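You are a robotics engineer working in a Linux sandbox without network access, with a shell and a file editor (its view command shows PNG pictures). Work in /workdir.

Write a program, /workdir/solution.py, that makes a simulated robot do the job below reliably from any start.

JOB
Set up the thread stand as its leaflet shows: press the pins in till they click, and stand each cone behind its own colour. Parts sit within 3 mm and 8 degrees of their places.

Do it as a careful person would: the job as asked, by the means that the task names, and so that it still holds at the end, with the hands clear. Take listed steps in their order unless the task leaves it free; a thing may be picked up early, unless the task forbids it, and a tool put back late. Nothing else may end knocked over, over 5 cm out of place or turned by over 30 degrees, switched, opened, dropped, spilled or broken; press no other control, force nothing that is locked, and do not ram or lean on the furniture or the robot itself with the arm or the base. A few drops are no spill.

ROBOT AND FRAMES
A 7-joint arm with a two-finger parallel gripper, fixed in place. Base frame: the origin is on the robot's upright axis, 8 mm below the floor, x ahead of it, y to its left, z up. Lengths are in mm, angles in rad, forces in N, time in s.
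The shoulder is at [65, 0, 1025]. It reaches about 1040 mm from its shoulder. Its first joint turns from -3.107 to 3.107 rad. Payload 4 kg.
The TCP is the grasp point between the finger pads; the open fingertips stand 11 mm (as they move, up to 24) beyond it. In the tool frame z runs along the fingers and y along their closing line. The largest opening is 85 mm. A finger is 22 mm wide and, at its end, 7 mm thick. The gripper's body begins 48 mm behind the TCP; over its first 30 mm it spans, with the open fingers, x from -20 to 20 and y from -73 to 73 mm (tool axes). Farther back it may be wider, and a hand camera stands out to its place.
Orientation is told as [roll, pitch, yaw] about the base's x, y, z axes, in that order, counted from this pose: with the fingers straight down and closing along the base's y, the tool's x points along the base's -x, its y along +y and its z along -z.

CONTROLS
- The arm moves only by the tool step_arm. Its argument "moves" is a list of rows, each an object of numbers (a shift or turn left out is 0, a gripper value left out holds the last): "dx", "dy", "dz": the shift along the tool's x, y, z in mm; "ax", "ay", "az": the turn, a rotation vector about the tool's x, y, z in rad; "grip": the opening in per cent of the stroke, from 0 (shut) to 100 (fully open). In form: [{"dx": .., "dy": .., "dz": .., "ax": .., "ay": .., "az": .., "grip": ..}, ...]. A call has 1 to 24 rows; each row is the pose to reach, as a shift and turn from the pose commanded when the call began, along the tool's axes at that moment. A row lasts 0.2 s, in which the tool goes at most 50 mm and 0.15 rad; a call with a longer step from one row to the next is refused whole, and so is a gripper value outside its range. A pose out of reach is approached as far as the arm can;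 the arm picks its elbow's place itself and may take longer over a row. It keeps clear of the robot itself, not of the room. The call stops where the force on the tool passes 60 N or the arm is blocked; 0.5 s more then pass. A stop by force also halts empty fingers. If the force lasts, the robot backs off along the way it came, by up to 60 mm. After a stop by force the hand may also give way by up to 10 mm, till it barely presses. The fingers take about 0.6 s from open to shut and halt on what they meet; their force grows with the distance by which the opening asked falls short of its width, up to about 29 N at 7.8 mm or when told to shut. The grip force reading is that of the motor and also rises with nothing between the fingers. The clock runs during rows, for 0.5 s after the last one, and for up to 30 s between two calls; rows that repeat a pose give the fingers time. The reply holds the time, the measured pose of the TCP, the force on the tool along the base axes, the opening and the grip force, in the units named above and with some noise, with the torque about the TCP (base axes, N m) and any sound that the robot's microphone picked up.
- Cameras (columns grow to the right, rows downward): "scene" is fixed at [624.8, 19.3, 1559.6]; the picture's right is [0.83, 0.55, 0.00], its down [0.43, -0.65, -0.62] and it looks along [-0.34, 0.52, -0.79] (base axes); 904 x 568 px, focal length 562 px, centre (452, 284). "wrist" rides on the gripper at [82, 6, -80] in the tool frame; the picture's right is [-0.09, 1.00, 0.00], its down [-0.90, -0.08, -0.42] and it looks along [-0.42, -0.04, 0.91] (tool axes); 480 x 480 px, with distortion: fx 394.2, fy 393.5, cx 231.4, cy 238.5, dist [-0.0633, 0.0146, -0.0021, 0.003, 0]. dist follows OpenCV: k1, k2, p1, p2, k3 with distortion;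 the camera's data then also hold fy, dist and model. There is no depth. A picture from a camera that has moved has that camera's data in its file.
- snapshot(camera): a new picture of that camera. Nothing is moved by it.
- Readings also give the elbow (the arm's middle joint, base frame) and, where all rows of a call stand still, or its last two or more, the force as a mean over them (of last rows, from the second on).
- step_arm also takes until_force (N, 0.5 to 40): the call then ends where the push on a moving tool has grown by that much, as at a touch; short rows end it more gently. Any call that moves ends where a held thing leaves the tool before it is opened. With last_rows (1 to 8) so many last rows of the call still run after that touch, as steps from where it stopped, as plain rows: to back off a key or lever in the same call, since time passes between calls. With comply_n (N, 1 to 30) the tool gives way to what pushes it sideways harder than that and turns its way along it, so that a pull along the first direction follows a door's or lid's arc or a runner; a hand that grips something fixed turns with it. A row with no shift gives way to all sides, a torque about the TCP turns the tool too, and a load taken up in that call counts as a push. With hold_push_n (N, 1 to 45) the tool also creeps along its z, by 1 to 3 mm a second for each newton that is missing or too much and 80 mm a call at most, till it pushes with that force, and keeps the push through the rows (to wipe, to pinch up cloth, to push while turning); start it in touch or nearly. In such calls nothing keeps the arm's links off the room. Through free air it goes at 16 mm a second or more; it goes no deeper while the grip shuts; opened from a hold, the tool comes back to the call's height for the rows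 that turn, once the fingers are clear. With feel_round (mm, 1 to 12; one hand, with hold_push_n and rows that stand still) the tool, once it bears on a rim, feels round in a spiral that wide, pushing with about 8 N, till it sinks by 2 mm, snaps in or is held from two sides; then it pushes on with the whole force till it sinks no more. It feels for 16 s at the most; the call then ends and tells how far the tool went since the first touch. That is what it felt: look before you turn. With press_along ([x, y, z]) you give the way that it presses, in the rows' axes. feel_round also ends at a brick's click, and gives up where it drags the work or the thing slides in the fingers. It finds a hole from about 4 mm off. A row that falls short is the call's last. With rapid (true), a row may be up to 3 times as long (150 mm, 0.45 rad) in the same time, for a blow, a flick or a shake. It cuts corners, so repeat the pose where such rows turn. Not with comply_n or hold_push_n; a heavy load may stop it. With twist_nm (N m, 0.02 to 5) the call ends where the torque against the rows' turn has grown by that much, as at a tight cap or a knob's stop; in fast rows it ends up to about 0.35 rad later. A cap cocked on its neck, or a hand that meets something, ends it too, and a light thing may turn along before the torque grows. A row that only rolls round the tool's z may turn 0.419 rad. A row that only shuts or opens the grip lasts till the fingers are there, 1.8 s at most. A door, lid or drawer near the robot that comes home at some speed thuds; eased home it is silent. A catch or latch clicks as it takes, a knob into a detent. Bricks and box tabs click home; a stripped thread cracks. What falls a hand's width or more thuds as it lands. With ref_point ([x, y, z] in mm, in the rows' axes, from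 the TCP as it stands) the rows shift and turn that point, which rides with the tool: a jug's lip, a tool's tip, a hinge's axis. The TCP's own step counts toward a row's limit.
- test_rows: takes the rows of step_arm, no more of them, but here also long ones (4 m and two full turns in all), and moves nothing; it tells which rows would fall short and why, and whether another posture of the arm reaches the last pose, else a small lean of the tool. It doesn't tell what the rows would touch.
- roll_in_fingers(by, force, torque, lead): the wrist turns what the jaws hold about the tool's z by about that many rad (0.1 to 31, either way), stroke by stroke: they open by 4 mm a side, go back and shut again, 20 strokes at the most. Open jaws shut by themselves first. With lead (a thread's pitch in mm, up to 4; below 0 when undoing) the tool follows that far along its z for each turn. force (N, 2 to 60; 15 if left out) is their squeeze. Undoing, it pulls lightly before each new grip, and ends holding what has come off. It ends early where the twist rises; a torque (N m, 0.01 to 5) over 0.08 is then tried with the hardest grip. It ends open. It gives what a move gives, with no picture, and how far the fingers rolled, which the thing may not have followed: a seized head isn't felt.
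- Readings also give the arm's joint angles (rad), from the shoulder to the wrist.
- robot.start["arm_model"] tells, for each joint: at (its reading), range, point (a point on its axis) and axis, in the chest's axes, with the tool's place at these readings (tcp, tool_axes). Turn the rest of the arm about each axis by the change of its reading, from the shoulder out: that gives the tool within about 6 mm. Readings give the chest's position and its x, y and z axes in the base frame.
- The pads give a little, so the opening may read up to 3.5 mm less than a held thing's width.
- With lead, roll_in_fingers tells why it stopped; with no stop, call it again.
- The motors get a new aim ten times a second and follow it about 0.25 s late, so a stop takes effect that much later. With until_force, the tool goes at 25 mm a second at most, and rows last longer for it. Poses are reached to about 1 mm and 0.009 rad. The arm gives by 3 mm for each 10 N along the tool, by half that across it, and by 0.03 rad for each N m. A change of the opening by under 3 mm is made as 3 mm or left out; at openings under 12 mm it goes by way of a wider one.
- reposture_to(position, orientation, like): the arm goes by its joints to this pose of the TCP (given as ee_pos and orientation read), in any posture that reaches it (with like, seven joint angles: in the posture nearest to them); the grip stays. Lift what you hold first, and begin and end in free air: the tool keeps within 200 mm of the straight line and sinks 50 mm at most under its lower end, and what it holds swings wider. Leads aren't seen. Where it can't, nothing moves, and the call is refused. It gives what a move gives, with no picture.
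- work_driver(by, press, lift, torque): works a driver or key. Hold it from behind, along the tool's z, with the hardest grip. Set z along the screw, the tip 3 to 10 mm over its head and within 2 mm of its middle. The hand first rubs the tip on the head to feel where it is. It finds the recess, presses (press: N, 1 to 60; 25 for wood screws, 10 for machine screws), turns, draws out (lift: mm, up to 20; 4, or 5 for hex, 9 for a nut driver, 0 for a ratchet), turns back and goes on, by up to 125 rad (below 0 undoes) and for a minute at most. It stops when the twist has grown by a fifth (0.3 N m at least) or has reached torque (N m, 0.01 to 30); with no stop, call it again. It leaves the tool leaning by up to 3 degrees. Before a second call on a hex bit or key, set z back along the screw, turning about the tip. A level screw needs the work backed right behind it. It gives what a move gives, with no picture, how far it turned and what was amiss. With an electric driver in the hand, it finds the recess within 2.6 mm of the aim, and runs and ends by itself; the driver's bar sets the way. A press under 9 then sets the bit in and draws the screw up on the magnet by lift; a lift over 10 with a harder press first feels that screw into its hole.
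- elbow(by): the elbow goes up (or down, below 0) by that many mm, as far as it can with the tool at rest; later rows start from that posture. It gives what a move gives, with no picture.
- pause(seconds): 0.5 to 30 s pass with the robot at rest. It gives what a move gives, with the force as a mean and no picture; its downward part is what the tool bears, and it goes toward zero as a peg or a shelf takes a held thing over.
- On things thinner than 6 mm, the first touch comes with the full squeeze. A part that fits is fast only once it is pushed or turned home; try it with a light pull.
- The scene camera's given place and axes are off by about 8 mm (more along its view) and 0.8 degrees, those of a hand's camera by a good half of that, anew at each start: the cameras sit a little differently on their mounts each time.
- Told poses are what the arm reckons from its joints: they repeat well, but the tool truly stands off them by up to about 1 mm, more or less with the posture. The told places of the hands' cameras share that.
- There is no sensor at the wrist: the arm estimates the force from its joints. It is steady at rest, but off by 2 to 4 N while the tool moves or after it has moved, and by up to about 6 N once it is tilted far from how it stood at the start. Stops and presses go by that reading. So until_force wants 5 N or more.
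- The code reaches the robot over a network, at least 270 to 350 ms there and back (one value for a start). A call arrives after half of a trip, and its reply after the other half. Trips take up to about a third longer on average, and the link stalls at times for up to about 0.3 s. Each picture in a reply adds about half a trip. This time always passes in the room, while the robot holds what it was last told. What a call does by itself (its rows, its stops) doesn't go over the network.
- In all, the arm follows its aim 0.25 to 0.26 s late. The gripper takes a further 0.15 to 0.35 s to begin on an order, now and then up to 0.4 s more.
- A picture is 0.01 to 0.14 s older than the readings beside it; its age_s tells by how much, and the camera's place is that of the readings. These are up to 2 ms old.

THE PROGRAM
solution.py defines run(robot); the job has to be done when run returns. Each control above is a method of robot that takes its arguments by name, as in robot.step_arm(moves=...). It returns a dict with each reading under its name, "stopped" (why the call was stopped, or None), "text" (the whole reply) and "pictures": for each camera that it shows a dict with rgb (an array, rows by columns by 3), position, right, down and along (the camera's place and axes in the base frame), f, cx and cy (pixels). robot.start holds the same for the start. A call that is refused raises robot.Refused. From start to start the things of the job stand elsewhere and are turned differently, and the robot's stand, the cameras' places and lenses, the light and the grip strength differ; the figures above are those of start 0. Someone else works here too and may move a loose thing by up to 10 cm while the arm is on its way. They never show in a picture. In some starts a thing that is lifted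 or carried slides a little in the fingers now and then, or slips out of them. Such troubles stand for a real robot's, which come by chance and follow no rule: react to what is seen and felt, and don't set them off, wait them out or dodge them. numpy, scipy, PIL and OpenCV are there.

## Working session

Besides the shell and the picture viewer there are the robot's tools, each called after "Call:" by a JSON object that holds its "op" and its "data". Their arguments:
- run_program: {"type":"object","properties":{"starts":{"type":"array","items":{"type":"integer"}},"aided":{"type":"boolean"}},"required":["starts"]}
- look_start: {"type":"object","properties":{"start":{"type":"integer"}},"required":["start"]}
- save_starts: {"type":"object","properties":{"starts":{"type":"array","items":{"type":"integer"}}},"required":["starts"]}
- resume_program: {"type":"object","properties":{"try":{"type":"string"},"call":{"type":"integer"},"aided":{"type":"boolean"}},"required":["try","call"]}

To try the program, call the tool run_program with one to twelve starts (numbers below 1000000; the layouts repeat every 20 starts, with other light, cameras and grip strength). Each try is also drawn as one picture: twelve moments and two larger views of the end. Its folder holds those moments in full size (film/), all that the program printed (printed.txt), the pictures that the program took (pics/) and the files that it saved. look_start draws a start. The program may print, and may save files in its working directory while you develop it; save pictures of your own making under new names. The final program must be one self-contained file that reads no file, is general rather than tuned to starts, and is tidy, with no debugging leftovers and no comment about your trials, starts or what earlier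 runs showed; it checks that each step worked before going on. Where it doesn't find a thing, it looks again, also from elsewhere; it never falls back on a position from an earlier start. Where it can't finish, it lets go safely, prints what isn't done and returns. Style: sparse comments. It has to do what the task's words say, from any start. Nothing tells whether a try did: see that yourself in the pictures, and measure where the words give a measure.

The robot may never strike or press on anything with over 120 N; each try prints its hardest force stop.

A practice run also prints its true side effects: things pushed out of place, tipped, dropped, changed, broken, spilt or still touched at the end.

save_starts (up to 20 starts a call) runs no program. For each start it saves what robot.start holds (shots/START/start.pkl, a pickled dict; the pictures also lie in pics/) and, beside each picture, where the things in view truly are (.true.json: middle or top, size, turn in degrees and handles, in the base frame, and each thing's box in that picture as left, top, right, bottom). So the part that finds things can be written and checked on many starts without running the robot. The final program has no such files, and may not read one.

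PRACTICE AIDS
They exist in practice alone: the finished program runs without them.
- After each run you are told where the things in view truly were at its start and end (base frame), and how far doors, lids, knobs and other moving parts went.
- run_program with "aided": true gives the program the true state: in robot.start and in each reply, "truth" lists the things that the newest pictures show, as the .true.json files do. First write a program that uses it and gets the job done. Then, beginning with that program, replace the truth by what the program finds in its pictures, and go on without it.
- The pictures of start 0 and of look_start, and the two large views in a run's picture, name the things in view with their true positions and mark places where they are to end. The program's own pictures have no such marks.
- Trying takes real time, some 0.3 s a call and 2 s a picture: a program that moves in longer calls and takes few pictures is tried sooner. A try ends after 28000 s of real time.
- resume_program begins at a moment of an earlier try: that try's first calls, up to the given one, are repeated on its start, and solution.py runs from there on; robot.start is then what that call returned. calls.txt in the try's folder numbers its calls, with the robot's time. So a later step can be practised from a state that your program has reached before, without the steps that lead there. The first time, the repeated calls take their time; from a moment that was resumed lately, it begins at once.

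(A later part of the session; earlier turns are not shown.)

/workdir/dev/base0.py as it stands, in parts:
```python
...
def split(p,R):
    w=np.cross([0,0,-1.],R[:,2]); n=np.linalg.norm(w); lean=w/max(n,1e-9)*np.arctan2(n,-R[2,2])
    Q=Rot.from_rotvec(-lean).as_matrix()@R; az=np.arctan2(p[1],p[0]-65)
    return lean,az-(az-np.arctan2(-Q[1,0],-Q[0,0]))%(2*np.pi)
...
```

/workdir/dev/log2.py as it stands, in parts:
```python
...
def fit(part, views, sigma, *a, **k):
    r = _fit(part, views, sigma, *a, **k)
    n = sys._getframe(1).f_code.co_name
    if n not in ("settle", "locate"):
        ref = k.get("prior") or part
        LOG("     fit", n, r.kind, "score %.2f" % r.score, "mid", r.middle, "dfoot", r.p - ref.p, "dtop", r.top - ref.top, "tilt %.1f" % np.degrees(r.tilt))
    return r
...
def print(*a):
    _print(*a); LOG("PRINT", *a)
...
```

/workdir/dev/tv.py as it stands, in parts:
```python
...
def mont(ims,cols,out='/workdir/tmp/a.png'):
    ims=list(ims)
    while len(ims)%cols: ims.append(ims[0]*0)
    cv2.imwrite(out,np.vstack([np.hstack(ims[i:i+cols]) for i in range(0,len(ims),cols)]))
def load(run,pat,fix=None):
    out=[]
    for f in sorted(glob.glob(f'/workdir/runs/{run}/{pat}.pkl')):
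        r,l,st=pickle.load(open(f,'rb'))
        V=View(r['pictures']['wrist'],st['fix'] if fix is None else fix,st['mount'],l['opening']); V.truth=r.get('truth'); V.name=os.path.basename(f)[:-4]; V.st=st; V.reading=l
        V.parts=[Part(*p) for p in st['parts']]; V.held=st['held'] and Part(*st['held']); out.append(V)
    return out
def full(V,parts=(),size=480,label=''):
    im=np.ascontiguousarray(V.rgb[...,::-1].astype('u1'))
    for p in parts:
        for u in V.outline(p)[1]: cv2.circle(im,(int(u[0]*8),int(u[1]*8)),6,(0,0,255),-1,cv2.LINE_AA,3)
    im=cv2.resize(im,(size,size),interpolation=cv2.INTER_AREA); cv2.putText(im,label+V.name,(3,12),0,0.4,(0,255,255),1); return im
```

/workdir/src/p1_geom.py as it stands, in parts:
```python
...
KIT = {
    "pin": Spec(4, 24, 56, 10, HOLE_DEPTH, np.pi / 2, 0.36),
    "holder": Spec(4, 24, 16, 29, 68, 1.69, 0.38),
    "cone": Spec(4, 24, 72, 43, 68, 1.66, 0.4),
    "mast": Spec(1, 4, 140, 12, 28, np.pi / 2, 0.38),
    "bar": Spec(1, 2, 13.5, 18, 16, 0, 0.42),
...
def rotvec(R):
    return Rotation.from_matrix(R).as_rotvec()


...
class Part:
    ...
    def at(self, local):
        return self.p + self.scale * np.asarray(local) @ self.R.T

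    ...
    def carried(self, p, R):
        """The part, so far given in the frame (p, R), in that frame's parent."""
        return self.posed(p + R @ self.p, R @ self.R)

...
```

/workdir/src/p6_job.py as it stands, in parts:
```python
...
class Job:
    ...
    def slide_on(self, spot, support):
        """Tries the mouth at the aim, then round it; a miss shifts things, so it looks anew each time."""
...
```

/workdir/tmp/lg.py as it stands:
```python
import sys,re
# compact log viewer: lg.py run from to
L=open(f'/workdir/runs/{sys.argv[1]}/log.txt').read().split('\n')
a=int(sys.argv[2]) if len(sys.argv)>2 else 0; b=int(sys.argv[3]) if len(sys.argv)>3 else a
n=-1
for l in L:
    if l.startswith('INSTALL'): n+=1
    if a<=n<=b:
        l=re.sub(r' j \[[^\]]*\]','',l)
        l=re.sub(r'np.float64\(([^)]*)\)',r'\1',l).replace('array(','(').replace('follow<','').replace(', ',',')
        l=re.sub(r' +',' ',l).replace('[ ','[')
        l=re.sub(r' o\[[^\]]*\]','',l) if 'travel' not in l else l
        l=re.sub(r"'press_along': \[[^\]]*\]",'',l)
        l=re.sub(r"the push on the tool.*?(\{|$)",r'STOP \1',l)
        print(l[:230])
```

Call:
{"op": "run_program", "data": {"starts": [0,1,3,4,5,7,11,13,15,35], "aided": true}}

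```text
start 0: the program ran to its end; ended at 502 s after 236 calls; force stops 0; side effects: none; picture: runs/015_start0/film.png
truly, at the start (base frame, mm): cone holder middle [179.0, 503.0, 770.0], turned -151.0 degrees; pink thread cone middle [90.0, 840.0, 807.0], turned 155.0 degrees; cone holder middle [305.0, 661.0, 770.0], turned 97.0 degrees; teal thread cone middle [101.0, 687.0, 807.0], turned 127.0 degrees; cone holder middle [574.0, 470.0, 766.0], turned 94.0 degrees; orange thread cone middle [179.0, 741.0, 807.0], turned 145.0 degrees; cone holder middle [531.0, 372.0, 770.0], turned 50.0 degrees; purple thread cone middle [29.0, 745.0, 807.0], turned -81.0 degrees; square mast middle [588.0, 346.0, 842.0], turned -28.0 degrees; guide bar middle [438.0, 275.0, 768.0], turned -4.0 degrees; cone pin middle [466.0, 496.0, 793.0], turned 55.0 degrees; cone pin middle [498.0, 465.0, 793.0], turned 26.0 degrees; cone pin middle [529.0, 434.0, 793.0], turned -31.0 degrees; cone pin middle [561.0, 402.0, 793.0], turned 9.0 degrees
truly, at the end (base frame, mm): pink thread cone middle [209.0, 617.0, 823.0], turned 66.0 degrees; teal thread cone middle [253.0, 575.0, 823.0], turned 126.0 degrees; orange thread cone middle [296.0, 532.0, 823.0], turned 175.0 degrees; purple thread cone middle [339.0, 490.0, 823.0], turned -53.0 degrees; square mast middle [308.0, 587.0, 859.0], turned 45.0 degrees; guide bar middle [308.0, 587.0, 943.0], turned 135.0 degrees; cone pin middle [209.0, 618.0, 798.0], turned 55.0 degrees; cone pin middle [252.0, 575.0, 798.0], turned 28.0 degrees; cone pin middle [296.0, 532.0, 798.0], turned -31.0 degrees; thread stand base middle [282.0, 561.0, 777.0], turned -45.0 degrees; thread stand project board middle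 [282.0, 561.0, 766.0], turned -45.0 degrees; thread stand leaflet middle [607.0, 711.0, 881.0], turned -39.0 degrees

start 1: the program ran to its end; ended at 516 s after 237 calls; force stops 0; side effects: none; picture: runs/015_start1/film.png
truly, at the start (base frame, mm): cone holder middle [418.0, 557.0, 760.0], turned 44.0 degrees; pink thread cone middle [153.0, 740.0, 806.0], turned 163.0 degrees; cone holder middle [440.0, 485.0, 767.0], turned 132.0 degrees; teal thread cone middle [151.0, 551.0, 806.0], turned 37.0 degrees; cone holder middle [636.0, 328.0, 764.0], turned -2.0 degrees; orange thread cone middle [231.0, 650.0, 806.0], turned -70.0 degrees; cone holder middle [493.0, 101.0, 767.0], turned -104.0 degrees; purple thread cone middle [68.0, 670.0, 806.0], turned -99.0 degrees; square mast middle [650.0, 226.0, 842.0], turned -43.0 degrees; guide bar middle [589.0, 222.0, 766.0], turned -40.0 degrees; cone pin middle [513.0, 367.0, 791.0], turned -26.0 degrees; cone pin middle [545.0, 334.0, 791.0], turned 137.0 degrees; cone pin middle [577.0, 301.0, 791.0], turned -142.0 degrees; cone pin middle [609.0, 268.0, 791.0], turned 10.0 degrees; thread stand base middle [325.0, 438.0, 775.0], turned -46.0 degrees; thread stand project board middle [325.0, 438.0, 763.0], turned -46.0 degrees
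truly, at the end (base frame, mm): pink thread cone middle [250.0, 498.0, 823.0], turned -167.0 degrees; teal thread cone middle [294.0, 453.0, 823.0], turned 37.0 degrees; orange thread cone middle [338.0, 407.0, 823.0], turned -25.0 degrees; purple thread cone middle [383.0, 362.0, 823.0], turned -100.0 degrees; square mast middle [352.0, 464.0, 859.0], turned -46.0 degrees; guide bar middle [352.0, 464.0, 946.0], turned -46.0 degrees; cone pin middle [294.0, 452.0, 797.0], turned 138.0 degrees; cone pin middle [338.0, 407.0, 797.0], turned -141.0 degrees; thread stand base middle [325.0, 438.0, 775.0], turned -46.0 degrees; thread stand project board middle [325.0, 438.0, 763.0], turned -46.0 degrees; thread stand leaflet middle [616.0, 598.0, 878.0], turned -54.0 degrees

start 3: the program ran to its end; ended at 520 s after 239 calls; force stops 0; side effects: none; picture: runs/015_start3/film.png
truly, at the start (base frame, mm): cone holder middle [414.0, 136.0, 770.0], turned 158.0 degrees; pink thread cone middle [569.0, 599.0, 810.0], turned -37.0 degrees; cone holder middle [652.0, 105.0, 770.0], turned -27.0 degrees; teal thread cone middle [444.0, 491.0, 810.0], turned 105.0 degrees; cone holder middle [655.0, -144.0, 770.0], turned -111.0 degrees; orange thread cone middle [584.0, 475.0, 810.0], turned 14.0 degrees; cone holder middle [577.0, -73.0, 770.0], turned -108.0 degrees; purple thread cone middle [470.0, 578.0, 810.0], turned 2.0 degrees; square mast middle [626.0, -123.0, 847.0], turned 92.0 degrees; guide bar middle [408.0, 10.0, 769.0], turned -154.0 degrees; cone pin middle [618.0, 78.0, 795.0], turned -57.0 degrees; cone pin middle [620.0, 31.0, 795.0], turned -121.0 degrees; cone pin middle [622.0, -16.0, 795.0], turned 70.0 degrees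; cone pin middle [624.0, -63.0, 795.0], turned 129.0 degrees; thread stand base middle [522.0, 261.0, 778.0], turned -88.0 degrees; thread stand project board middle [522.0, 261.0, 766.0], turned -88.0 degrees
truly, at the end (base frame, mm): cone holder middle [509.0, 293.0, 788.0], turned 172.0 degrees; pink thread cone middle [506.0, 359.0, 827.0], turned 5.0 degrees; teal thread cone middle [510.0, 292.0, 827.0], turned 105.0 degrees; orange thread cone middle [511.0, 228.0, 827.0], turned 55.0 degrees; purple thread cone middle [515.0, 164.0, 827.0], turned 1.0 degrees; square mast middle [561.0, 263.0, 865.0], turned 92.0 degrees; guide bar middle [562.0, 263.0, 954.0], turned -87.0 degrees; cone pin middle [506.0, 358.0, 801.0], turned -42.0 degrees; cone pin middle [509.0, 294.0, 801.0], turned -121.0 degrees; thread stand base middle [522.0, 261.0, 778.0], turned -88.0 degrees; thread stand project board middle [522.0, 261.0, 766.0], turned -88.0 degrees; thread stand leaflet middle [824.0, 192.0, 880.0], turned -93.0 degrees

start 4: the program crashed; ended at 125 s after 52 calls; force stops 0; side effects: none; picture: runs/015_start4/film.png
truly, at the start (base frame, mm): cone holder middle [232.0, 425.0, 752.0], turned 153.0 degrees; pink thread cone middle [139.0, 826.0, 797.0], turned 174.0 degrees; cone holder middle [481.0, 428.0, 759.0], turned 76.0 degrees; teal thread cone middle [159.0, 665.0, 797.0], turned -142.0 degrees; cone holder middle [612.0, 267.0, 755.0], turned 8.0 degrees; orange thread cone middle [230.0, 739.0, 797.0], turned 177.0 degrees; cone holder middle [472.0, 203.0, 756.0], turned 154.0 degrees; purple thread cone middle [78.0, 767.0, 797.0], turned -33.0 degrees; square mast middle [621.0, 336.0, 832.0], turned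 135.0 degrees; guide bar middle [471.0, 292.0, 758.0], turned -29.0 degrees; cone pin middle [498.0, 495.0, 783.0], turned -21.0 degrees; cone pin middle [530.0, 463.0, 783.0], turned 115.0 degrees; cone pin middle [562.0, 432.0, 783.0], turned -35.0 degrees; cone pin middle [593.0, 400.0, 783.0], turned -29.0 degrees; thread stand base middle [313.0, 561.0, 767.0], turned -45.0 degrees; thread stand project board middle [313.0, 561.0, 756.0], turned -45.0 degrees
truly, at the end (base frame, mm): cone holder middle [232.0, 425.0, 752.0], turned 153.0 degrees; pink thread cone middle [139.0, 826.0, 797.0], turned 174.0 degrees; cone holder middle [481.0, 428.0, 759.0], turned 76.0 degrees; teal thread cone middle [159.0, 665.0, 797.0], turned -142.0 degrees; cone holder middle [612.0, 267.0, 755.0], turned 9.0 degrees; orange thread cone middle [230.0, 739.0, 797.0], turned 177.0 degrees; cone holder middle [472.0, 203.0, 756.0], turned 153.0 degrees; purple thread cone middle [78.0, 767.0, 797.0], turned -33.0 degrees; square mast middle [621.0, 336.0, 832.0], turned 135.0 degrees; guide bar middle [471.0, 292.0, 758.0], turned -29.0 degrees; cone pin middle [446.0, 755.0, 743.0], turned 78.0 degrees; cone pin middle [530.0, 463.0, 783.0], turned 115.0 degrees; cone pin middle [562.0, 432.0, 783.0], turned -35.0 degrees; cone pin middle [593.0, 400.0, 783.0], turned -29.0 degrees
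Trying again: the pin slipped out of the fingers.
Trying again: the hand cannot get at the pin.
Trying again: the hand cannot get at the pin.
Trying again: the hand cannot get at the pin.
Traceback (most recent call last):
  File "solution.py", line 1246, in run
    Job(robot).assemble()
    ~~~~~~~~~~~~~~~~~~~^^
  File "solution.py", line 1235, in assemble
    pins = [self.install("pin", hole - Z * HOLE_DEPTH) for hole in HOLES]
            ~~~~~~~~~~~~^^^^^^^^^^^^^^^^^^^^^^^^^^^^^^
  File "solution.py", line 1312, in install
    return _install(self, kind, *a, **k)
  File "solution.py", line 1204, in install
    raise Trouble(f"a {kind} could not be put in place")
<run_path>.Trouble: a pin could not be put in place

start 5: the program ran to its end; ended at 520 s after 243 calls; force stops 0; side effects: none; picture: runs/015_start5/film.png
truly, at the start (base frame, mm): cone holder middle [135.0, 491.0, 768.0], turned 7.0 degrees; pink thread cone middle [47.0, 778.0, 806.0], turned -140.0 degrees; cone holder middle [473.0, 511.0, 768.0], turned 24.0 degrees; teal thread cone middle [75.0, 599.0, 806.0], turned 54.0 degrees; cone holder middle [467.0, 283.0, 768.0], turned -12.0 degrees; orange thread cone middle [161.0, 697.0, 806.0], turned 103.0 degrees; cone holder middle [538.0, 255.0, 768.0], turned -170.0 degrees; purple thread cone middle [-6.0, 684.0, 806.0], turned 141.0 degrees; square mast middle [593.0, 317.0, 842.0], turned 127.0 degrees; guide bar middle [440.0, 207.0, 766.0], turned -64.0 degrees; cone pin middle [459.0, 466.0, 792.0], turned -66.0 degrees; cone pin middle [494.0, 437.0, 792.0], turned -113.0 degrees; cone pin middle [529.0, 407.0, 792.0], turned -146.0 degrees; cone pin middle [564.0, 378.0, 792.0], turned -79.0 degrees
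truly, at the end (base frame, mm): pink thread cone middle [186.0, 570.0, 823.0], turned -97.0 degrees; teal thread cone middle [235.0, 531.0, 823.0], turned 54.0 degrees; orange thread cone middle [282.0, 489.0, 823.0], turned 131.0 degrees; cone holder middle [235.0, 530.0, 785.0], turned 175.0 degrees; purple thread cone middle [330.0, 450.0, 823.0], turned 141.0 degrees; square mast middle [290.0, 547.0, 859.0], turned 139.0 degrees; guide bar middle [290.0, 547.0, 945.0], turned -40.0 degrees; cone pin middle [282.0, 489.0, 797.0], turned -113.0 degrees; cone pin middle [234.0, 529.0, 797.0], turned -146.0 degrees; thread stand base middle [266.0, 518.0, 775.0], turned -40.0 degrees; thread stand project board middle [266.0, 518.0, 764.0], turned -40.0 degrees; thread stand leaflet middle [521.0, 672.0, 879.0], turned -40.0 degrees

start 7: the program crashed; ended at 249 s after 115 calls; force stops 0; side effects: none; picture: runs/015_start7/film.png
truly, at the start (base frame, mm): cone holder middle [163.0, 483.0, 764.0], turned 46.0 degrees; pink thread cone middle [129.0, 826.0, 804.0], turned 162.0 degrees; cone holder middle [347.0, 366.0, 764.0], turned 57.0 degrees; teal thread cone middle [105.0, 651.0, 804.0], turned -24.0 degrees; cone holder middle [561.0, 332.0, 764.0], turned 33.0 degrees; orange thread cone middle [206.0, 720.0, 804.0], turned -130.0 degrees; cone holder middle [577.0, 205.0, 764.0], turned 132.0 degrees; purple thread cone middle [42.0, 749.0, 804.0], turned -20.0 degrees; square mast middle [651.0, 311.0, 842.0], turned -47.0 degrees; guide bar middle [495.0, 212.0, 763.0], turned 95.0 degrees; cone pin middle [508.0, 456.0, 789.0], turned -50.0 degrees; cone pin middle [542.0, 422.0, 789.0], turned -120.0 degrees;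 cone pin middle [575.0, 388.0, 789.0], turned 63.0 degrees; cone pin middle [609.0, 354.0, 789.0], turned 121.0 degrees; thread stand project board middle [312.0, 528.0, 760.0], turned -45.0 degrees; thread stand base middle [313.0, 529.0, 772.0], turned -45.0 degrees
truly, at the end (base frame, mm): cone holder middle [163.0, 483.0, 764.0], turned 46.0 degrees; pink thread cone middle [129.0, 826.0, 804.0], turned 162.0 degrees; cone holder middle [341.0, 361.0, 764.0], turned 64.0 degrees; teal thread cone middle [106.0, 651.0, 804.0], turned -24.0 degrees; cone holder middle [561.0, 332.0, 764.0], turned 33.0 degrees; orange thread cone middle [206.0, 720.0, 804.0], turned -130.0 degrees; cone holder middle [577.0, 206.0, 764.0], turned 132.0 degrees; purple thread cone middle [42.0, 749.0, 804.0], turned -20.0 degrees; square mast middle [652.0, 311.0, 842.0], turned -47.0 degrees; guide bar middle [495.0, 212.0, 763.0], turned 95.0 degrees; cone pin middle [235.0, 590.0, 795.0], turned -51.0 degrees; cone pin middle [281.0, 543.0, 795.0], turned -121.0 degrees; cone pin middle [327.0, 497.0, 795.0], turned 64.0 degrees; cone pin middle [393.0, 373.0, 754.0], turned 88.0 degrees; thread stand base middle [313.0, 529.0, 772.0], turned -46.0 degrees; thread stand project board middle [312.0, 528.0, 760.0], turned -45.0 degrees
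Trying again: the pin slipped out of the fingers.
Trying again: the fingers missed the pin.
Trying again: the fingers missed the pin.
Trying again: the hand cannot get at the pin.
Traceback (most recent call last):
  File "solution.py", line 1246, in run
    Job(robot).assemble()
    ~~~~~~~~~~~~~~~~~~~^^
  File "solution.py", line 1235, in assemble
    pins = [self.install("pin", hole - Z * HOLE_DEPTH) for hole in HOLES]
            ~~~~~~~~~~~~^^^^^^^^^^^^^^^^^^^^^^^^^^^^^^
  File "solution.py", line 1312, in install
    return _install(self, kind, *a, **k)
  File "solution.py", line 1204, in install
    raise Trouble(f"a {kind} could not be put in place")
<run_path>.Trouble: a pin could not be put in place

start 11: the program ran to its end; ended at 564 s after 265 calls; force stops 0; side effects: none; picture: runs/015_start11/film.png
truly, at the start (base frame, mm): cone holder middle [438.0, 547.0, 751.0], turned 149.0 degrees; pink thread cone middle [118.0, 724.0, 791.0], turned 167.0 degrees; cone holder middle [295.0, 286.0, 746.0], turned -75.0 degrees; teal thread cone middle [144.0, 604.0, 791.0], turned -146.0 degrees; cone holder middle [495.0, 239.0, 754.0], turned 4.0 degrees; orange thread cone middle [201.0, 655.0, 791.0], turned 149.0 degrees; cone holder middle [703.0, 286.0, 746.0], turned -136.0 degrees; purple thread cone middle [55.0, 672.0, 791.0], turned -30.0 degrees; square mast middle [620.0, 272.0, 827.0], turned 124.0 degrees; guide bar middle [549.0, 155.0, 752.0], turned -91.0 degrees; cone pin middle [496.0, 418.0, 777.0], turned 136.0 degrees; cone pin middle [530.0, 387.0, 777.0], turned -37.0 degrees; cone pin middle [563.0, 357.0, 777.0], turned 47.0 degrees; cone pin middle [596.0, 326.0, 777.0], turned -34.0 degrees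; thread stand base middle [307.0, 476.0, 761.0], turned -42.0 degrees; thread stand project board middle [307.0, 476.0, 750.0], turned -42.0 degrees
truly, at the end (base frame, mm): pink thread cone middle [230.0, 531.0, 808.0], turned -162.0 degrees; teal thread cone middle [276.0, 489.0, 808.0], turned -145.0 degrees; orange thread cone middle [322.0, 447.0, 808.0], turned 148.0 degrees; cone holder middle [277.0, 488.0, 771.0], turned -105.0 degrees; purple thread cone middle [368.0, 406.0, 808.0], turned -28.0 degrees; square mast middle [332.0, 504.0, 844.0], turned 137.0 degrees; guide bar middle [332.0, 504.0, 929.0], turned -43.0 degrees; cone pin middle [230.0, 530.0, 783.0], turned 136.0 degrees; cone pin middle [276.0, 488.0, 783.0], turned -37.0 degrees; cone pin middle [322.0, 447.0, 783.0], turned 47.0 degrees; thread stand base middle [307.0, 476.0, 761.0], turned -42.0 degrees; thread stand project board middle [307.0, 476.0, 750.0], turned -42.0 degrees; thread stand leaflet middle [533.0, 707.0, 865.0], turned -59.0 degrees

start 13: the program ran to its end; ended at 523 s after 237 calls; force stops 0; side effects: none; picture: runs/015_start13/film.png
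truly, at the start (base frame, mm): cone holder middle [382.0, 393.0, 752.0], turned 47.0 degrees; pink thread cone middle [32.0, 778.0, 790.0], turned 17.0 degrees; cone holder middle [304.0, 335.0, 752.0], turned 157.0 degrees; teal thread cone middle [66.0, 598.0, 790.0], turned -83.0 degrees; cone holder middle [569.0, 369.0, 752.0], turned 79.0 degrees; orange thread cone middle [146.0, 673.0, 790.0], turned 97.0 degrees; cone holder middle [542.0, 257.0, 752.0], turned -86.0 degrees; purple thread cone middle [1.0, 679.0, 790.0], turned -71.0 degrees; square mast middle [584.0, 298.0, 826.0], turned 137.0 degrees; guide bar middle [438.0, 199.0, 751.0], turned -65.0 degrees; cone pin middle [442.0, 430.0, 776.0], turned -112.0 degrees; cone pin middle [475.0, 400.0, 776.0], turned 143.0 degrees; cone pin middle [508.0, 369.0, 776.0], turned 134.0 degrees; cone pin middle [541.0, 338.0, 776.0], turned -40.0 degrees
truly, at the end (base frame, mm): pink thread cone middle [177.0, 546.0, 807.0], turned 62.0 degrees; teal thread cone middle [222.0, 504.0, 807.0], turned -84.0 degrees; orange thread cone middle [268.0, 462.0, 807.0], turned 97.0 degrees; cone holder middle [222.0, 504.0, 770.0], turned -56.0 degrees; purple thread cone middle [313.0, 419.0, 807.0], turned -71.0 degrees; square mast middle [278.0, 518.0, 843.0], turned 137.0 degrees; guide bar middle [278.0, 519.0, 929.0], turned -43.0 degrees; cone pin middle [176.0, 546.0, 782.0], turned -111.0 degrees; cone pin middle [222.0, 504.0, 782.0], turned 143.0 degrees; thread stand base middle [252.0, 491.0, 760.0], turned -43.0 degrees; thread stand project board middle [252.0, 491.0, 749.0], turned -43.0 degrees; thread stand leaflet middle [424.0, 763.0, 863.0], turned -55.0 degrees

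start 15: the program ran to its end; ended at 540 s after 256 calls; force stops 0; side effects: none; picture: runs/015_start15/film.png
truly, at the start (base frame, mm): cone holder middle [324.0, 617.0, 761.0], turned 60.0 degrees; pink thread cone middle [-10.0, 778.0, 805.0], turned 151.0 degrees; cone holder middle [411.0, 534.0, 761.0], turned -36.0 degrees; teal thread cone middle [48.0, 603.0, 805.0], turned -171.0 degrees; cone holder middle [597.0, 379.0, 764.0], turned -116.0 degrees; orange thread cone middle [106.0, 668.0, 805.0], turned -52.0 degrees; cone holder middle [479.0, 302.0, 768.0], turned 177.0 degrees; purple thread cone middle [-45.0, 672.0, 805.0], turned 69.0 degrees; square mast middle [543.0, 344.0, 840.0], turned 153.0 degrees; guide bar middle [518.0, 182.0, 759.0], turned -122.0 degrees; cone pin middle [418.0, 447.0, 791.0], turned 78.0 degrees; cone pin middle [453.0, 419.0, 791.0], turned -87.0 degrees; cone pin middle [487.0, 391.0, 791.0], turned 96.0 degrees; cone pin middle [522.0, 363.0, 791.0], turned 44.0 degrees; thread stand base middle [229.0, 494.0, 776.0], turned -39.0 degrees; thread stand project board middle [229.0, 494.0, 764.0], turned -39.0 degrees
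truly, at the end (base frame, mm): pink thread cone middle [150.0, 543.0, 822.0], turned -167.0 degrees; teal thread cone middle [197.0, 505.0, 822.0], turned -169.0 degrees; orange thread cone middle [246.0, 466.0, 822.0], turned -53.0 degrees; purple thread cone middle [294.0, 428.0, 822.0], turned 68.0 degrees; square mast middle [252.0, 523.0, 857.0], turned 140.0 degrees; guide bar middle [253.0, 523.0, 941.0], turned 140.0 degrees; cone pin middle [198.0, 505.0, 797.0], turned -88.0 degrees; cone pin middle [245.0, 466.0, 797.0], turned 96.0 degrees; thread stand base middle [229.0, 494.0, 776.0], turned -39.0 degrees; thread stand project board middle [229.0, 494.0, 764.0], turned -39.0 degrees; thread stand leaflet middle [438.0, 735.0, 879.0], turned -47.0 degrees

start 35: the program crashed; ended at 960 s after 589 calls; force stops 0; side effects: cones bar is still touched; picture: runs/015_start35/film.png
truly, at the start (base frame, mm): cone holder middle [324.0, 617.0, 761.0], turned 60.0 degrees; pink thread cone middle [-10.0, 778.0, 805.0], turned 151.0 degrees; cone holder middle [411.0, 534.0, 761.0], turned -36.0 degrees; teal thread cone middle [48.0, 603.0, 805.0], turned -171.0 degrees; cone holder middle [597.0, 379.0, 764.0], turned -116.0 degrees; orange thread cone middle [106.0, 668.0, 805.0], turned -52.0 degrees; cone holder middle [479.0, 302.0, 768.0], turned 177.0 degrees; purple thread cone middle [-45.0, 672.0, 805.0], turned 69.0 degrees; square mast middle [543.0, 344.0, 840.0], turned 153.0 degrees; guide bar middle [519.0, 181.0, 762.0], turned -122.0 degrees; cone pin middle [418.0, 447.0, 791.0], turned 78.0 degrees; cone pin middle [453.0, 419.0, 791.0], turned -87.0 degrees; cone pin middle [487.0, 391.0, 791.0],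 turned 96.0 degrees; cone pin middle [522.0, 363.0, 791.0], turned 44.0 degrees; thread stand base middle [229.0, 494.0, 776.0], turned -39.0 degrees; thread stand project board middle [229.0, 494.0, 764.0], turned -39.0 degrees
truly, at the end (base frame, mm): pink thread cone middle [151.0, 544.0, 822.0], turned -166.0 degrees; teal thread cone middle [199.0, 506.0, 822.0], turned -175.0 degrees; orange thread cone middle [246.0, 467.0, 822.0], turned -6.0 degrees; purple thread cone middle [294.0, 428.0, 822.0], turned 73.0 degrees; square mast middle [253.0, 523.0, 857.0], turned 141.0 degrees; guide bar middle [259.0, 525.0, 1017.0], turned -39.0 degrees; cone pin middle [151.0, 544.0, 797.0], turned 80.0 degrees; cone pin middle [198.0, 505.0, 797.0], turned -91.0 degrees; thread stand base middle [229.0, 495.0, 776.0], turned -39.0 degrees; thread stand project board middle [229.0, 494.0, 764.0], turned -39.0 degrees; thread stand leaflet middle [438.0, 735.0, 879.0], turned -47.0 degrees
Trying again: the bar did not go onto its seat.
Trying again: the bar did not go onto its seat.
Trying again: the bar did not go onto its seat.
Trying again: the bar did not go onto its seat.
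Traceback (most recent call last):
  File "solution.py", line 1246, in run
    Job(robot).assemble()
    ~~~~~~~~~~~~~~~~~~~^^
  File "solution.py", line 1241, in assemble
    self.install("bar", SOCKET + Z * (170 - KIT["mast"].travel), mast)
    ~~~~~~~~~~~~^^^^^^^^^^^^^^^^^^^^^^^^^^^^^^^^^^^^^^^^^^^^^^^^^^^^^^
  File "solution.py", line 1312, in install
    return _install(self, kind, *a, **k)
  File "solution.py", line 1204, in install
    raise Trouble(f"a {kind} could not be put in place")
<run_path>.Trouble: a bar could not be put in place
```

```bash
cd /workdir
cat > tmp/st.py <<'E'
import sys,re,glob,collections,numpy as np
D=collections.defaultdict(list)
for run in sys.argv[1:]:
  for f in sorted(glob.glob(f'/workdir/runs/{run}/log.txt')):
    t=open(f).read(); n=f.split('/')[-2]
    for a,k,s in re.findall(r'fit (\w+) (\w+) score (\S+)',t): D[a,k].append(float(s))
    B=t.split('INSTALL ')[1:]
    print(n,' '.join(b[0]+str(len(re.findall(r"touch<slide_on.*'until_force': 6",b)) or '')+'S'*b.count('SLID')+'!'*b.count('PRINT')+('?' if b[0]=='p' and 'snap' not in b else '') for b in B))
print('; '.join('%s %s %.2f/%.2f'%(a[:7],k[:4],min(v),np.median(v)) for (a,k),v in sorted(D.items())))
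E
python tmp/st.py '015_*'; python tmp/lg.py 015_start4 0 0 | cut -c1-170| sed -n '6,22p'; python tmp/lg.py 015_start7 3 3 | cut -c1-170 | sed -n '6,50p' | grep -v "look\|seek"
```

```text
015_start0 p p p p h1S h1 h1 h1 c1 c1 c1 c1 m1 b1
015_start1 p p p p h1 h1S h1 h1 c1 c1 c1 c1 m1 b1
015_start11 pS p p p h5S h1 h1 h1 c1 c1 c1 c1 m1S b1
015_start13 p p p p h1 h1 h1 h1 c1 c1 c1 c1 m1S b1
015_start15 p p p p h1 h1S h1S h1 c1 c1 c1 c1 m1 b4
015_start3 p p p p h1S h1 h1 h1 c1 c1 c1 c1 m1 b1
015_start35 p p p p h1 h1 h1 h1 c1 c1 c1 c1 m1 b60SS!!!!
015_start4 p!!!!?
015_start5 p p p p h1S h1 h1 h1 c1 c1 c1 c1 m2 b1
015_start7 p p p p!!!!?
check_h bar 0.36/0.48; check_h cone 0.29/0.41; check_h hold 0.38/0.49; check_h mast 0.47/0.60; check_h pin 0.20/0.46; check_p plat 0.60/0.73; confirm bar 0.52/0.62; confirm cone 0.44/0.51; confirm hold 0.38/0.51; confirm mast 0.48/0.60; confirm pin 0.33/0.52; line_up mast 0.27/0.35; line_up pin 0.25/0.46; recheck bar 0.58/0.68; recheck cone 0.45/0.53; recheck hold 0.40/0.52; recheck mast 0.46/0.52; recheck pin 0.22/0.55
 touch<pick<install 15 {'until_force': 8} t91.4 p[496.5,494.8,811.0] e[0.12 0.06 -0.22] F[1.8,-1.5,-1.6] w24.4 
 grip<pick<install 3 t93.2 p[496.6,495.0,811.5] e[0.22 0.26 0.28] F[1.9,-1.5,-1.2] w9.2 
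 pick<install 5 t95.2 p[496.7,495.0,856.0] e[0.32 0.26 -0.22] F[2.3,-1.1,0.8] w9.2 
 travel<line_up 13 t97.7 p[376.6,552.7,904.4] o[0.0,0.145,3.14] e[0. 0. 0.] F[3.1,-2.7,-0.7] w0.0 stopped in row 7: the held thing left the tool; the commanded pose is no
PRINT Trying again: the pin slipped out of the fingers.
 grip<recover<install 3 t99.6 p[377.1,552.4,904.3] e[0.5 -0.3 -0.1] F[2.7,-2.8,-0.6] w10.0 
 recover<install 4 t101.3 p[377.1,552.3,959.9] e[0.5 -0.4 0.5] F[0.4,-1.9,-1.8] w10.0 
 grip<seek<recover 3 t103.5 p[376.9,552.3,959.5] e[0.15 -0.28 -0.05] F[0.6,-1.5,-1.4] w84.8 
 travel<look 12 t106.9 p[263.1,559.8,1025.3] o[0.002,0.302,-2.353] e[-0.45 -0.14 -0.2 ] F[1.7,-0.5,0.0] w84.8 
v016_seek
 travel<look 6 t109.5 p[382.7,572.6,1025.0] o[0.002,0.3,-2.354] e[0.08 -0.63 -0.5 ] F[1.8,0.7,-0.7] w84.8 
v017_seek
 travel<look 6 t112.3 p[369.6,454.1,1025.7] o[0.002,0.302,-2.354] e[0.16 -0.05 0.2 ] F[3.8,0.3,-1.2] w84.8 
v018_seek
 FOUND pin [446.97 752.66 742.01] 0.50 tilt 90
PRINT Trying again: the hand cannot get at the pin.
 grip<recover<install 3 t117.2 p[369.6,454.4,1025.5] e[0.11 0.27 -0.06] F[3.7,0.4,-1.2] w84.8 
 touch<pick<install 15 {'until_force': 8} t170.5 p[606.9,354.4,818.3] e[-0.12 0.35 -0.35] F[0.3,-0.4,1.2] w25.6 
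 grip<pick<install 3 t172.2 p[607.0,354.4,818.5] e[-0.02 0.35 -0.15] F[0.5,-0.6,1.4] w10.0 
 pick<install 5 t174.1 p[606.9,354.3,864.0] e[-0.12 0.25 0.35] F[-1.1,-0.4,0.6] w10.0 
 travel<line_up 13 t177.0 p[375.8,446.6,911.1] o[0.0,0.143,-2.889] e[0. 0. 0.] F[-0.8,0.0,-0.2] w0.0 stopped in row 11: the held thing left the tool; the commanded pose i
PRINT Trying again: the pin slipped out of the fingers.
 grip<recover<install 3 t178.8 p[375.7,446.9,911.2] e[-0.1 0.3 0.1] F[-0.7,-0.3,0.1] w10.0 
 recover<install 4 t180.6 p[375.6,446.3,966.4] e[-0.2 -0.3 0.3] F[-0.6,-1.0,0.7] w10.0 
 FOUND pin [256.43 518.58 806.58] 0.43 tilt 0
 travel<pick 13 t195.7 p[256.3,518.0,896.5] o[0.003,0.003,-2.361] e[-0.09 -0.63 0.02] F[0.2,0.4,0.5] w25.2 
v026_pick
 fit recheck pin score 0.24 mid [256.52 519.36 806.55] dfoot [0.07 0.77 -0.03] dtop [0.11 0.79 -0.03] tilt 0.1
 go<pick 2 t197.4 p[256.5,519.0,888.2] e[0. -0.42 -0.25] F[0.1,0.6,0.3] w25.2 
 touch<pick<install 15 {'until_force': 8} t201.2 p[257.1,519.2,836.4] e[0.6 -0.22 -0.05] F[-0.6,0.2,1.0] w25.2 
 grip<pick<install 3 t202.9 p[256.8,519.4,836.7] e[0.3 -0.02 0.25] F[-1.0,-0.1,1.0] w0.0 
PRINT Trying again: the fingers missed the pin.
 grip<recover<install 3 t204.7 p[256.8,519.4,836.7] e[0.3 -0.02 0.25] F[-0.9,-0.1,1.2] w10.0 
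 recover<install 4 t206.3 p[256.7,519.8,891.6] e[0.2 0.38 0.15] F[-0.8,0.4,0.1] w10.0 
 FOUND pin [347.39 424.83 806.56] 0.37 tilt 1
 travel<pick 10 t221.3 p[346.4,424.6,896.4] o[-0.003,0.011,-2.365] e[-0.75 -0.03 -0.06] F[-1.8,-0.6,-0.6] w25.2 
v030_pick
 fit recheck pin score 0.22 mid [348.34 425.21 806.55] dfoot [0.93 0.39 -0.02] dtop [0.98 0.38 -0.02] tilt 0.6
 go<pick 2 t223.0 p[348.0,424.8,888.0] e[-0.12 -0.21 -0.45] F[-1.6,-0.3,-0.6] w25.2 
 touch<pick<install 15 {'until_force': 8} t226.8 p[347.9,425.3,836.6] e[-0.22 0.29 0.15] F[-0.5,-0.4,0.5] w25.2 
 grip<pick<install 3 t228.6 p[347.9,425.2,836.5] e[-0.22 0.19 0.05] F[-0.4,-0.3,0.5] w0.0 
PRINT Trying again: the fingers missed the pin.
 grip<recover<install 3 t230.4 p[347.9,425.2,836.5] e[-0.22 0.19 0.05] F[-0.5,-0.4,0.5] w10.0 
 recover<install 4 t232.0 p[347.9,424.8,891.7] e[-0.22 -0.21 0.25] F[-0.5,-0.9,0.1] w10.0 
```

```bash
cd /workdir/dev && cat > u3.py <<'E'
from tv import *
Vs=[V for a in sys.argv[3:] for V in load(*a.split(':'))]
mont([full(V,size=int(sys.argv[2])) for V in Vs],int(sys.argv[1]))
E
ls ../runs/015_start7/v02[2-9]* ../runs/015_start7/v03* | xargs -n1 basename | tr '\n' ' '; python u3.py 4 380 '015_start4:v*seek' '015_start7:v02[3-7]*'
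```

```text
v022_pick.pkl v023_seek.pkl v024_seek.pkl v025_seek.pkl v026_pick.pkl v027_seek.pkl v028_seek.pkl v029_seek.pkl v030_pick.pkl v031_seek.pkl v032_seek.pkl v033_seek.pkl 
```

View /workdir/tmp/a.png

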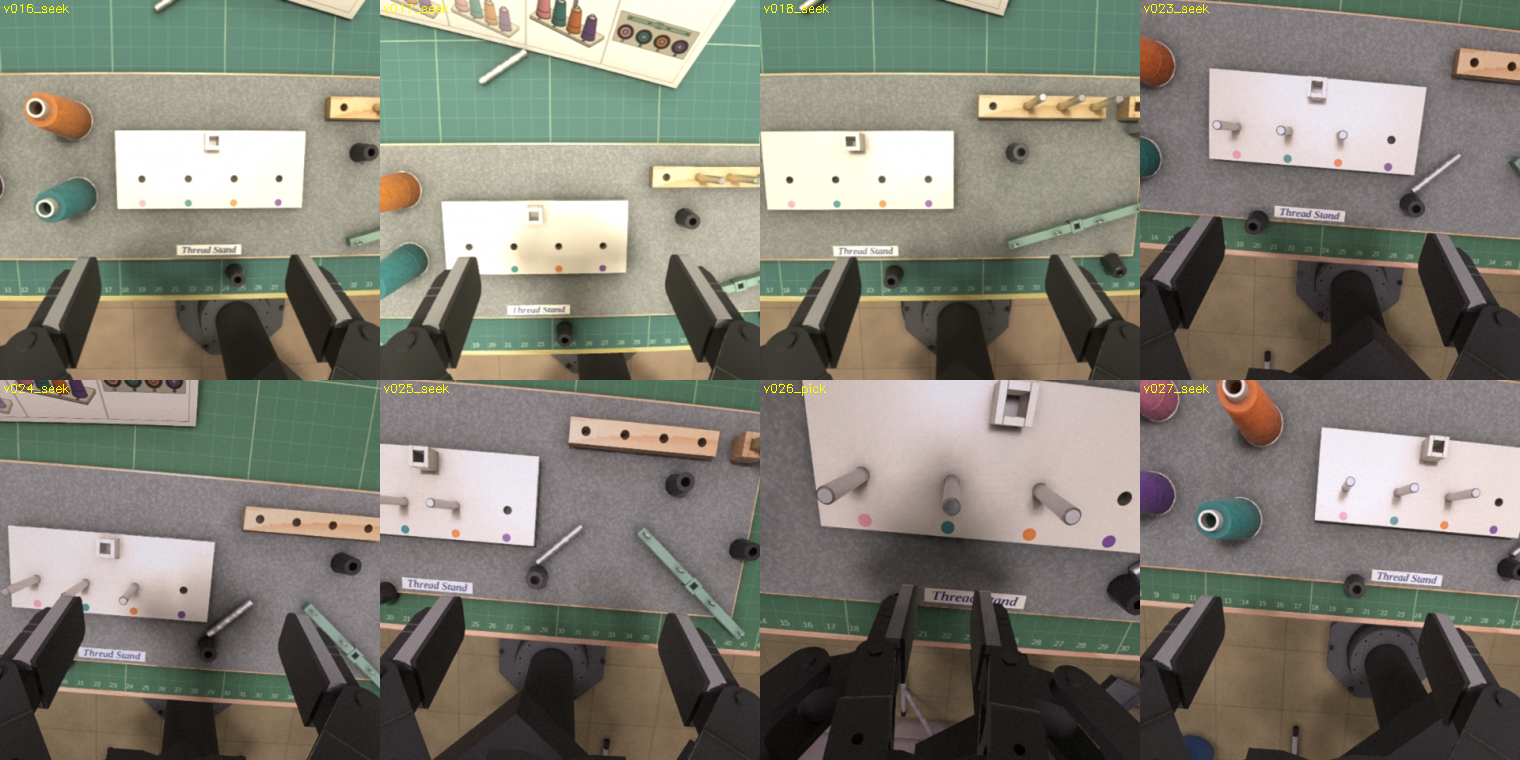

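```bash
cd /workdir && python tmp/lg.py 015_start35 13 13 | head -24 | grep -v "check_plate\|^v0\|go<"| cut -c1-200; grep "FOUND bar" runs/015_start35/log.txt;  python tmp/lg.py 015_start15 13 13 | grep "HOLD\|line_up mast\|touch<slide"| cut -c1-170; grep -h "SLID" runs/015_start{0,1,3,5,11,13,15}/log.txt | tr -s ' ' | sed "s/'//g;s/array//" | cut -c1-190; grep -h "line_up mast" runs/015_start{0,1,3,5,11,13}/log.txt | cut -c20-35 | tr '\n' ' '; cd dev; python u3.py 4 380 '015_start35:v05[23]*' '015_start15:v05[23]*'
```

```text
INSTALL bar cpu 37
 travel<pick 22 t487.1 p[522.7,177.9,837.7] o[-0.419,0.012,-2.117] e[-0.29 -0.17 -0.36] F[-2.0,-1.2,-1.0] w24.1 
 fit recheck bar score 0.61 mid [518.8 181.38 761.09] dfoot [0.6 0.1 -0.29] dtop [0.77 0.05 -0.37] tilt 24.3
 touch<pick<install 15 {'until_force': 8} t492.8 p[523.3,178.5,777.6] e[-0.51 0.39 -0.08] F[-1.6,-1.0,-1.4] w24.1 
 grip<pick<install 3 t494.8 p[525.9,177.2,780.9] e[2.09 -0.91 3.22] F[0.7,-3.0,2.7] w14.3 
 pick<install 5 t496.7 p[523.8,177.9,822.7] e[-0.01 -0.21 0.02] F[-1.2,-1.8,-1.9] w14.3 
 travel<line_up 21 t501.8 p[237.8,508.0,1021.2] o[0.0,0.003,-0.684] e[-0.53 1.43 -1.41] F[0.6,-1.0,-2.5] w14.3 
 fit check_hold bar score 0.36 mid [239.6 505.75 1002.28] dfoot [0.01 0.15 0.25] dtop [0.04 0.12 0.25] tilt 0.2
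 fit check_hold bar score 0.41 mid [238.59 506.5 1005.95] dfoot [-1.28 1.13 3.92] dtop [-0.69 0.65 3.91] tilt 1.9
 HOLD [-0.49 -0. 33.49] -> [-0.41 0.12 33.24] axis [0. 0. -1.] -> [0. -0. -1.] ('guide bar',[243.0,510.0,998.0],'tilt',85,'yaw',-39.0,'truth-mine',([3.4 , 4.25,-4.28]))
 fit line_up mast score 0.34 mid [251.11 524.36 856.79] dfoot [-0.01 0.09 -0. ] dtop [-2.96 1.97 -0.04] tilt 1.1
 touch<slide_on<put 7 {'until_force': 6} t508.2 p[250.3,525.7,977.8] e[0.88 0.39 -0.01] F[0.3,-0.7,-0.5] w14.0 stopped in row 6: the force on the tool changed by as much as was asked; the commanded po
 travel<line_up 3 t510.9 p[238.4,505.9,1022.8] o[-0.002,0.0,-0.686] e[0.13 -0.46 0.19] F[-0.1,-1.0,-2.0] w14.0 
 fit check_hold bar score 0.41 mid [239.4 505.77 1001.24] dfoot [0.49 -0.01 0.24] dtop [0.51 -0.02 0.24] tilt 0.1
 fit check_hold bar score 0.44 mid [237.51 506.92 1003.97] dfoot [-1.54 1.27 2.96] dtop [-1.24 1.01 2.96] tilt 0.9
  FOUND bar [518.11 181.31 761.42] 0.68 tilt 24
 HOLD [9.41 0. 30.28] -> [9.14 0.03 30.58] axis [-0.5 -0. -0.87] -> [-0.5 0. -0.87] ('guide bar',[239.0,505.0,1004.0],'tilt',1,'yaw',141.0,'truth-mine',([-0.01,-0.76, 1.2
 fit line_up mast score 0.55 mid [252.53 522.71 857.26] dfoot [-0.13 -0.08 -0.01] dtop [0.39 -0.59 -0.01] tilt 0.1
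 touch<slide_on<put 7 {'until_force': 6} t504.3 p[258.7,518.8,974.0] e[0.33 0.84 0.01] F[3.2,3.7,2.5] w16.7 stopped in row 7: the force on the tool changed by as much as 
 HOLD [9.41 0. 30.28] -> [9.13 0.03 30.59] axis [-0.5 -0. -0.87] -> [-0.5 0. -0.87] ('guide bar',[239.0,505.0,1003.0],'tilt',1,'yaw',140.0,'truth-mine',([0.61,-1.03, 1.24
 fit line_up mast score 0.54 mid [252.62 522.77 857.26] dfoot [-0.11 -0.07 -0. ] dtop [0.56 -0.49 -0. ] tilt 0.1
 touch<slide_on<put 7 {'until_force': 6} t512.5 p[258.4,518.8,973.9] e[-0.09 0.62 0. ] F[2.4,3.5,2.4] w16.7 stopped in row 7: the force on the tool changed by as much as 
 HOLD [9.41 0. 30.28] -> [9.14 0.03 30.56] axis [-0.5 -0. -0.87] -> [-0.5 0. -0.87] ('guide bar',[239.0,506.0,1003.0],'tilt',1,'yaw',141.0,'truth-mine',([0.48,-0.31, 1.27
 fit line_up mast score 0.56 mid [252.71 522.6 857.25] dfoot [-0.12 -0.07 -0.01] dtop [0.74 -0.82 -0.01] tilt 0.2
 touch<slide_on<put 7 {'until_force': 6} t520.5 p[259.4,518.4,973.7] e[-0.2 0.49 -0. ] F[3.2,4.4,1.7] w16.7 stopped in row 7: the force on the tool changed by as much as 
 HOLD [9.41 0. 30.28] -> [9.13 0.03 30.59] axis [-0.5 -0. -0.87] -> [-0.5 0. -0.87] ('guide bar',[239.0,505.0,1003.0],'tilt',1,'yaw',141.0,'truth-mine',([0.85,-0.77, 1.2 
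 fit line_up mast score 0.53 mid [252.51 522.56 857.26] dfoot [-0.03 -0. -0. ] dtop [0.25 -0.96 -0. ] tilt 0.2
 touch<slide_on<put 7 {'until_force': 6} t528.8 p[257.9,518.8,966.3] e[-0.58 0.22 -0.29] F[3.1,3.1,1.9] w16.7 
 HOLD SLID [-7.97 -0. 28.72] -> [-7.19 -0.71 27.38] axis [ 0.5 0. -0.87] -> [ 0.52 -0. -0.86] (cone holder, [209.0, 596.0, 900.0], tilt, 1, yaw, 62.0, truth-mine, ([-1.56, -0.11, -0.06]))
 HOLD SLID [-5.57 0. 28.01] -> [-5.89 0.03 30.49] axis [ 0.37 -0. -0.93] -> [ 0.35 -0. -0.94] (cone holder, [288.0, 430.0, 896.0], tilt, 1, yaw, -30.0, truth-mine, ([0.33, 0.04, 1.17]))
 HOLD SLID [-0.03 0. 29.64] -> [-1.25 0.16 29.52] axis [-0. -0. -1.] -> [ 0.03 0. -1. ] (cone holder, [505.0, 358.0, 900.0], tilt, 0, yaw, 2.0, truth-mine, ([-0.87, 0.32, -0.39]))
 HOLD SLID [-2.39 -0. 28.9 ] -> [-3.41 -0.35 29.39] axis [ 0.14 0. -0.99] -> [ 0.17 0. -0.98] (cone holder, [186.0, 570.0, 897.0], tilt, 0, yaw, 69.0, truth-mine, ([ 0.99, 1.7 , -0.82]))
 HOLD SLID [-0.05 -0. 67.14] -> [ 1.18 0.17 68.97] axis [ 0. 0. -1.] -> [-0.02 -0. -1. ] (cone pin, [232.0, 529.0, 841.0], tilt, 0, yaw, 136.0, truth-mine, ([ 1.55, -1.11, 1.91]))
 HOLD SLID [ 1.8 -0. 28.89] -> [ 0.04 0.21 30.11] axis [-0.14 0. -0.99] -> [-0.13 0. -0.99] (cone holder, [229.0, 530.0, 884.0], tilt, 0, yaw, -120.0, truth-mine, ([1.2, 0.2, 1. ]))
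 HOLD SLID [ -0.28 -0. 146.11] -> [ 0.24 0.11 148.03] axis [-0. 0. -1.] -> [-0.01 0. -1. ] (square mast, [316.0, 488.0, 916.0], tilt, 0, yaw, 138.0, truth-mine, ([-0.8 , 0.54, 0.86]))
 HOLD SLID [ 0.33 0. 146.71] -> [ 0.36 -0.45 148.15] axis [-0. -0. -1.] -> [-0.01 0. -1. ] (square mast, [292.0, 534.0, 916.0], tilt, 0, yaw, 137.0, truth-mine, ([-1.33, 0.53, 1.51]))
 HOLD SLID [-2.29 0. 29. ] -> [-2.22 0.03 28.03] axis [ 0.14 -0. -0.99] -> [ 0.19 -0. -0.98] (cone holder, [197.0, 504.0, 897.0], tilt, 0, yaw, 30.0, truth-mine, ([-1.38, -0.77, -1.82]))
 HOLD SLID [ 0.29 -0. 29.05] -> [-0.12 -0.01 28.95] axis [ 0. 0. -1.] -> [ 0.04 0. -1. ] (cone holder, [245.0, 466.0, 897.0], tilt, 0, yaw, -153.0, truth-mine, ([-0.38, -0.61, -0.51]))
st score 0.56 mi st score 0.55 mi st score 0.49 mi st score 0.52 mi st score 0.58 mi st score 0.55 mi Traceback (most recent call last):
  File "/workdir/tmp/lg.py", line 15, in <module>
    print(l[:230])
    ~~~~~^^^^^^^^^
BrokenPipeError: [Errno 32] Broken pipe
```

View /workdir/tmp/a.png

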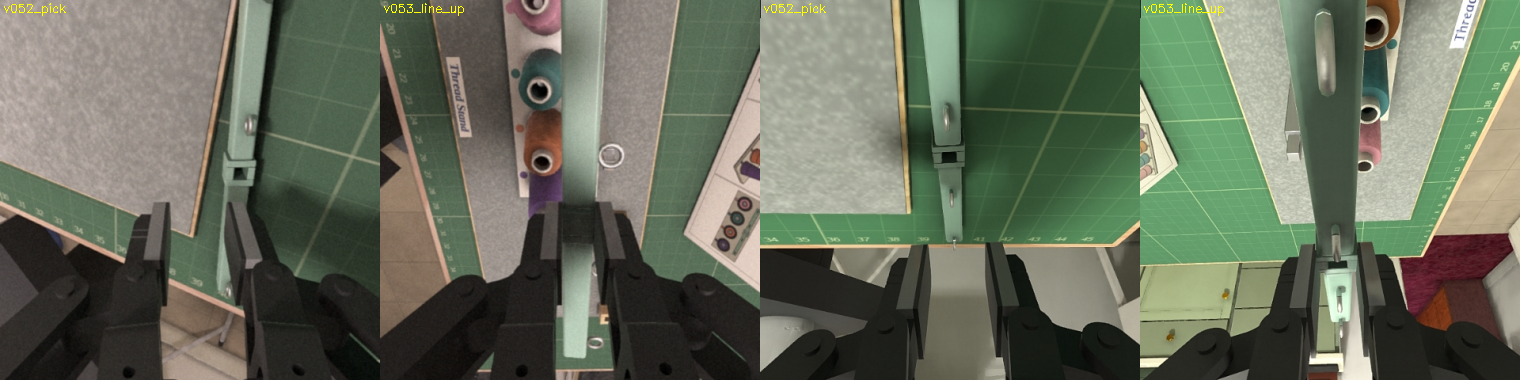

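```bash
cd /workdir/dev && cat > u7.py <<'E'
from tv import *
import collections
A=collections.defaultdict(list)
for s in (0,1,3,5,11,13,15,35):
  D=collections.defaultdict(list); E=[]
  for V in load(f'015_start{s}','v*line_up')[:18]:
    h=V.held; p,R=V.tool; part=h.carried(p,R); pv=part.at(Z*KIT[h.kind].hold)
    if h.kind=='bar' and s==35: continue
    E.append(R.T@(p-V.reading['ee_pos']))
    k=fit(part,[V],[1.5,0.8,0.01,0.005,0.01,0.005],pv,R); d=R.T@(k.at(Z*KIT[h.kind].hold)-pv)
    f=fit(k,[V],[5,0.8,5,0.005,0.05,0.005],pv,R); e=R.T@(f.at(Z*KIT[h.kind].hold)-pv)
    D[h.kind].append(d[:2]); A[h.kind].append([*d[:2],e[0],e[2],np.degrees((R.T@rotvec(f.R@part.R.T))[1]),f.score-k.score])
  print(s,np.mean(E,0),V.st['fix'][3:],' '.join('%s %s'%(k[0],np.median(v,0)) for k,v in D.items()))
for k,v in A.items(): print(k,np.median(v,0),np.std(v,0))
E
OMP_NUM_THREADS=1 python u7.py
```

```text
0 [0.19 0.44 0.02] [-3.21 -1.54 -1.77] p [-0.32 -0.95] h [ 0.21 -0.68] c [ 0.03 -0.71] m [-0.74 -0.32] b [ 0.03 -0.79]
1 [-0.04  0.1  -0.18] [ 0.49  3.95 -5.78] p [0.22 0.08] h [0.5 0.1] c [-0.18 -0.19] m [ 0.16 -0.  ] b [0.02 0.07]
3 [0.2  0.18 0.2 ] [-0.15 -2.63  3.49] p [-0.64  0.18] h [-0.73  0.15] c [-0.65  0.02] m [-0.49  0.01] b [-0.54  0.2 ]
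5 [-0.21 -0.11  0.05] [0.26 1.98 4.16] p [-0.07 -0.01] h [-0.11 -0.31] c [-0.39 -0.55] m [-0.59  0.01] b [ 0.01 -0.4 ]
11 [ 0.03 -0.14 -0.14] [ 3.8  -0.76 -1.63] p [-0.2   0.17] h [-0.    0.17] c [-0.46 -0.02] m [-0.21  0.12] b [0.16 0.61]
13 [0.05 0.42 0.08] [-2.52  3.49 -0.63] p [-0.45 -0.17] h [ 0.12 -0.22] c [ 0.13 -0.28] m [ 0.19 -0.25] b [ 0.24 -0.18]
15 [ 0.02 -0.09 -0.08] [-3.58  1.9   4.61] p [0.3  0.09] h [0.07 0.05] c [ 0.04 -0.19] m [-0.02  0.1 ] b [0.01 0.05]
35 [-0.38 -0.05 -0.18] [-0.44  1.35 -1.31] p [0.5  0.18] h [0.41 0.01] c [ 0.02 -0.1 ] m [-0.03  0.48]
pin [-0.16  0.09 -0.68  0.23  0.2   0.01] [0.5  0.36 0.83 0.8  0.63 0.03]
holder [ 0.12  0.02 -0.72  0.73 -0.17  0.04] [0.47 0.31 0.71 0.73 0.95 0.03]
cone [-0.12 -0.19 -0.66  0.74 -0.08  0.01] [0.36 0.28 0.53 0.5  0.36 0.03]
mast [-0.21  0.01 -0.41  0.12  0.27  0.02] [0.33 0.22 1.06 0.95 0.28 0.03]
bar [ 0.02  0.05 -0.83  0.98 -0.23  0.03] [0.19 0.35 0.57 0.53 0.4  0.01]
```

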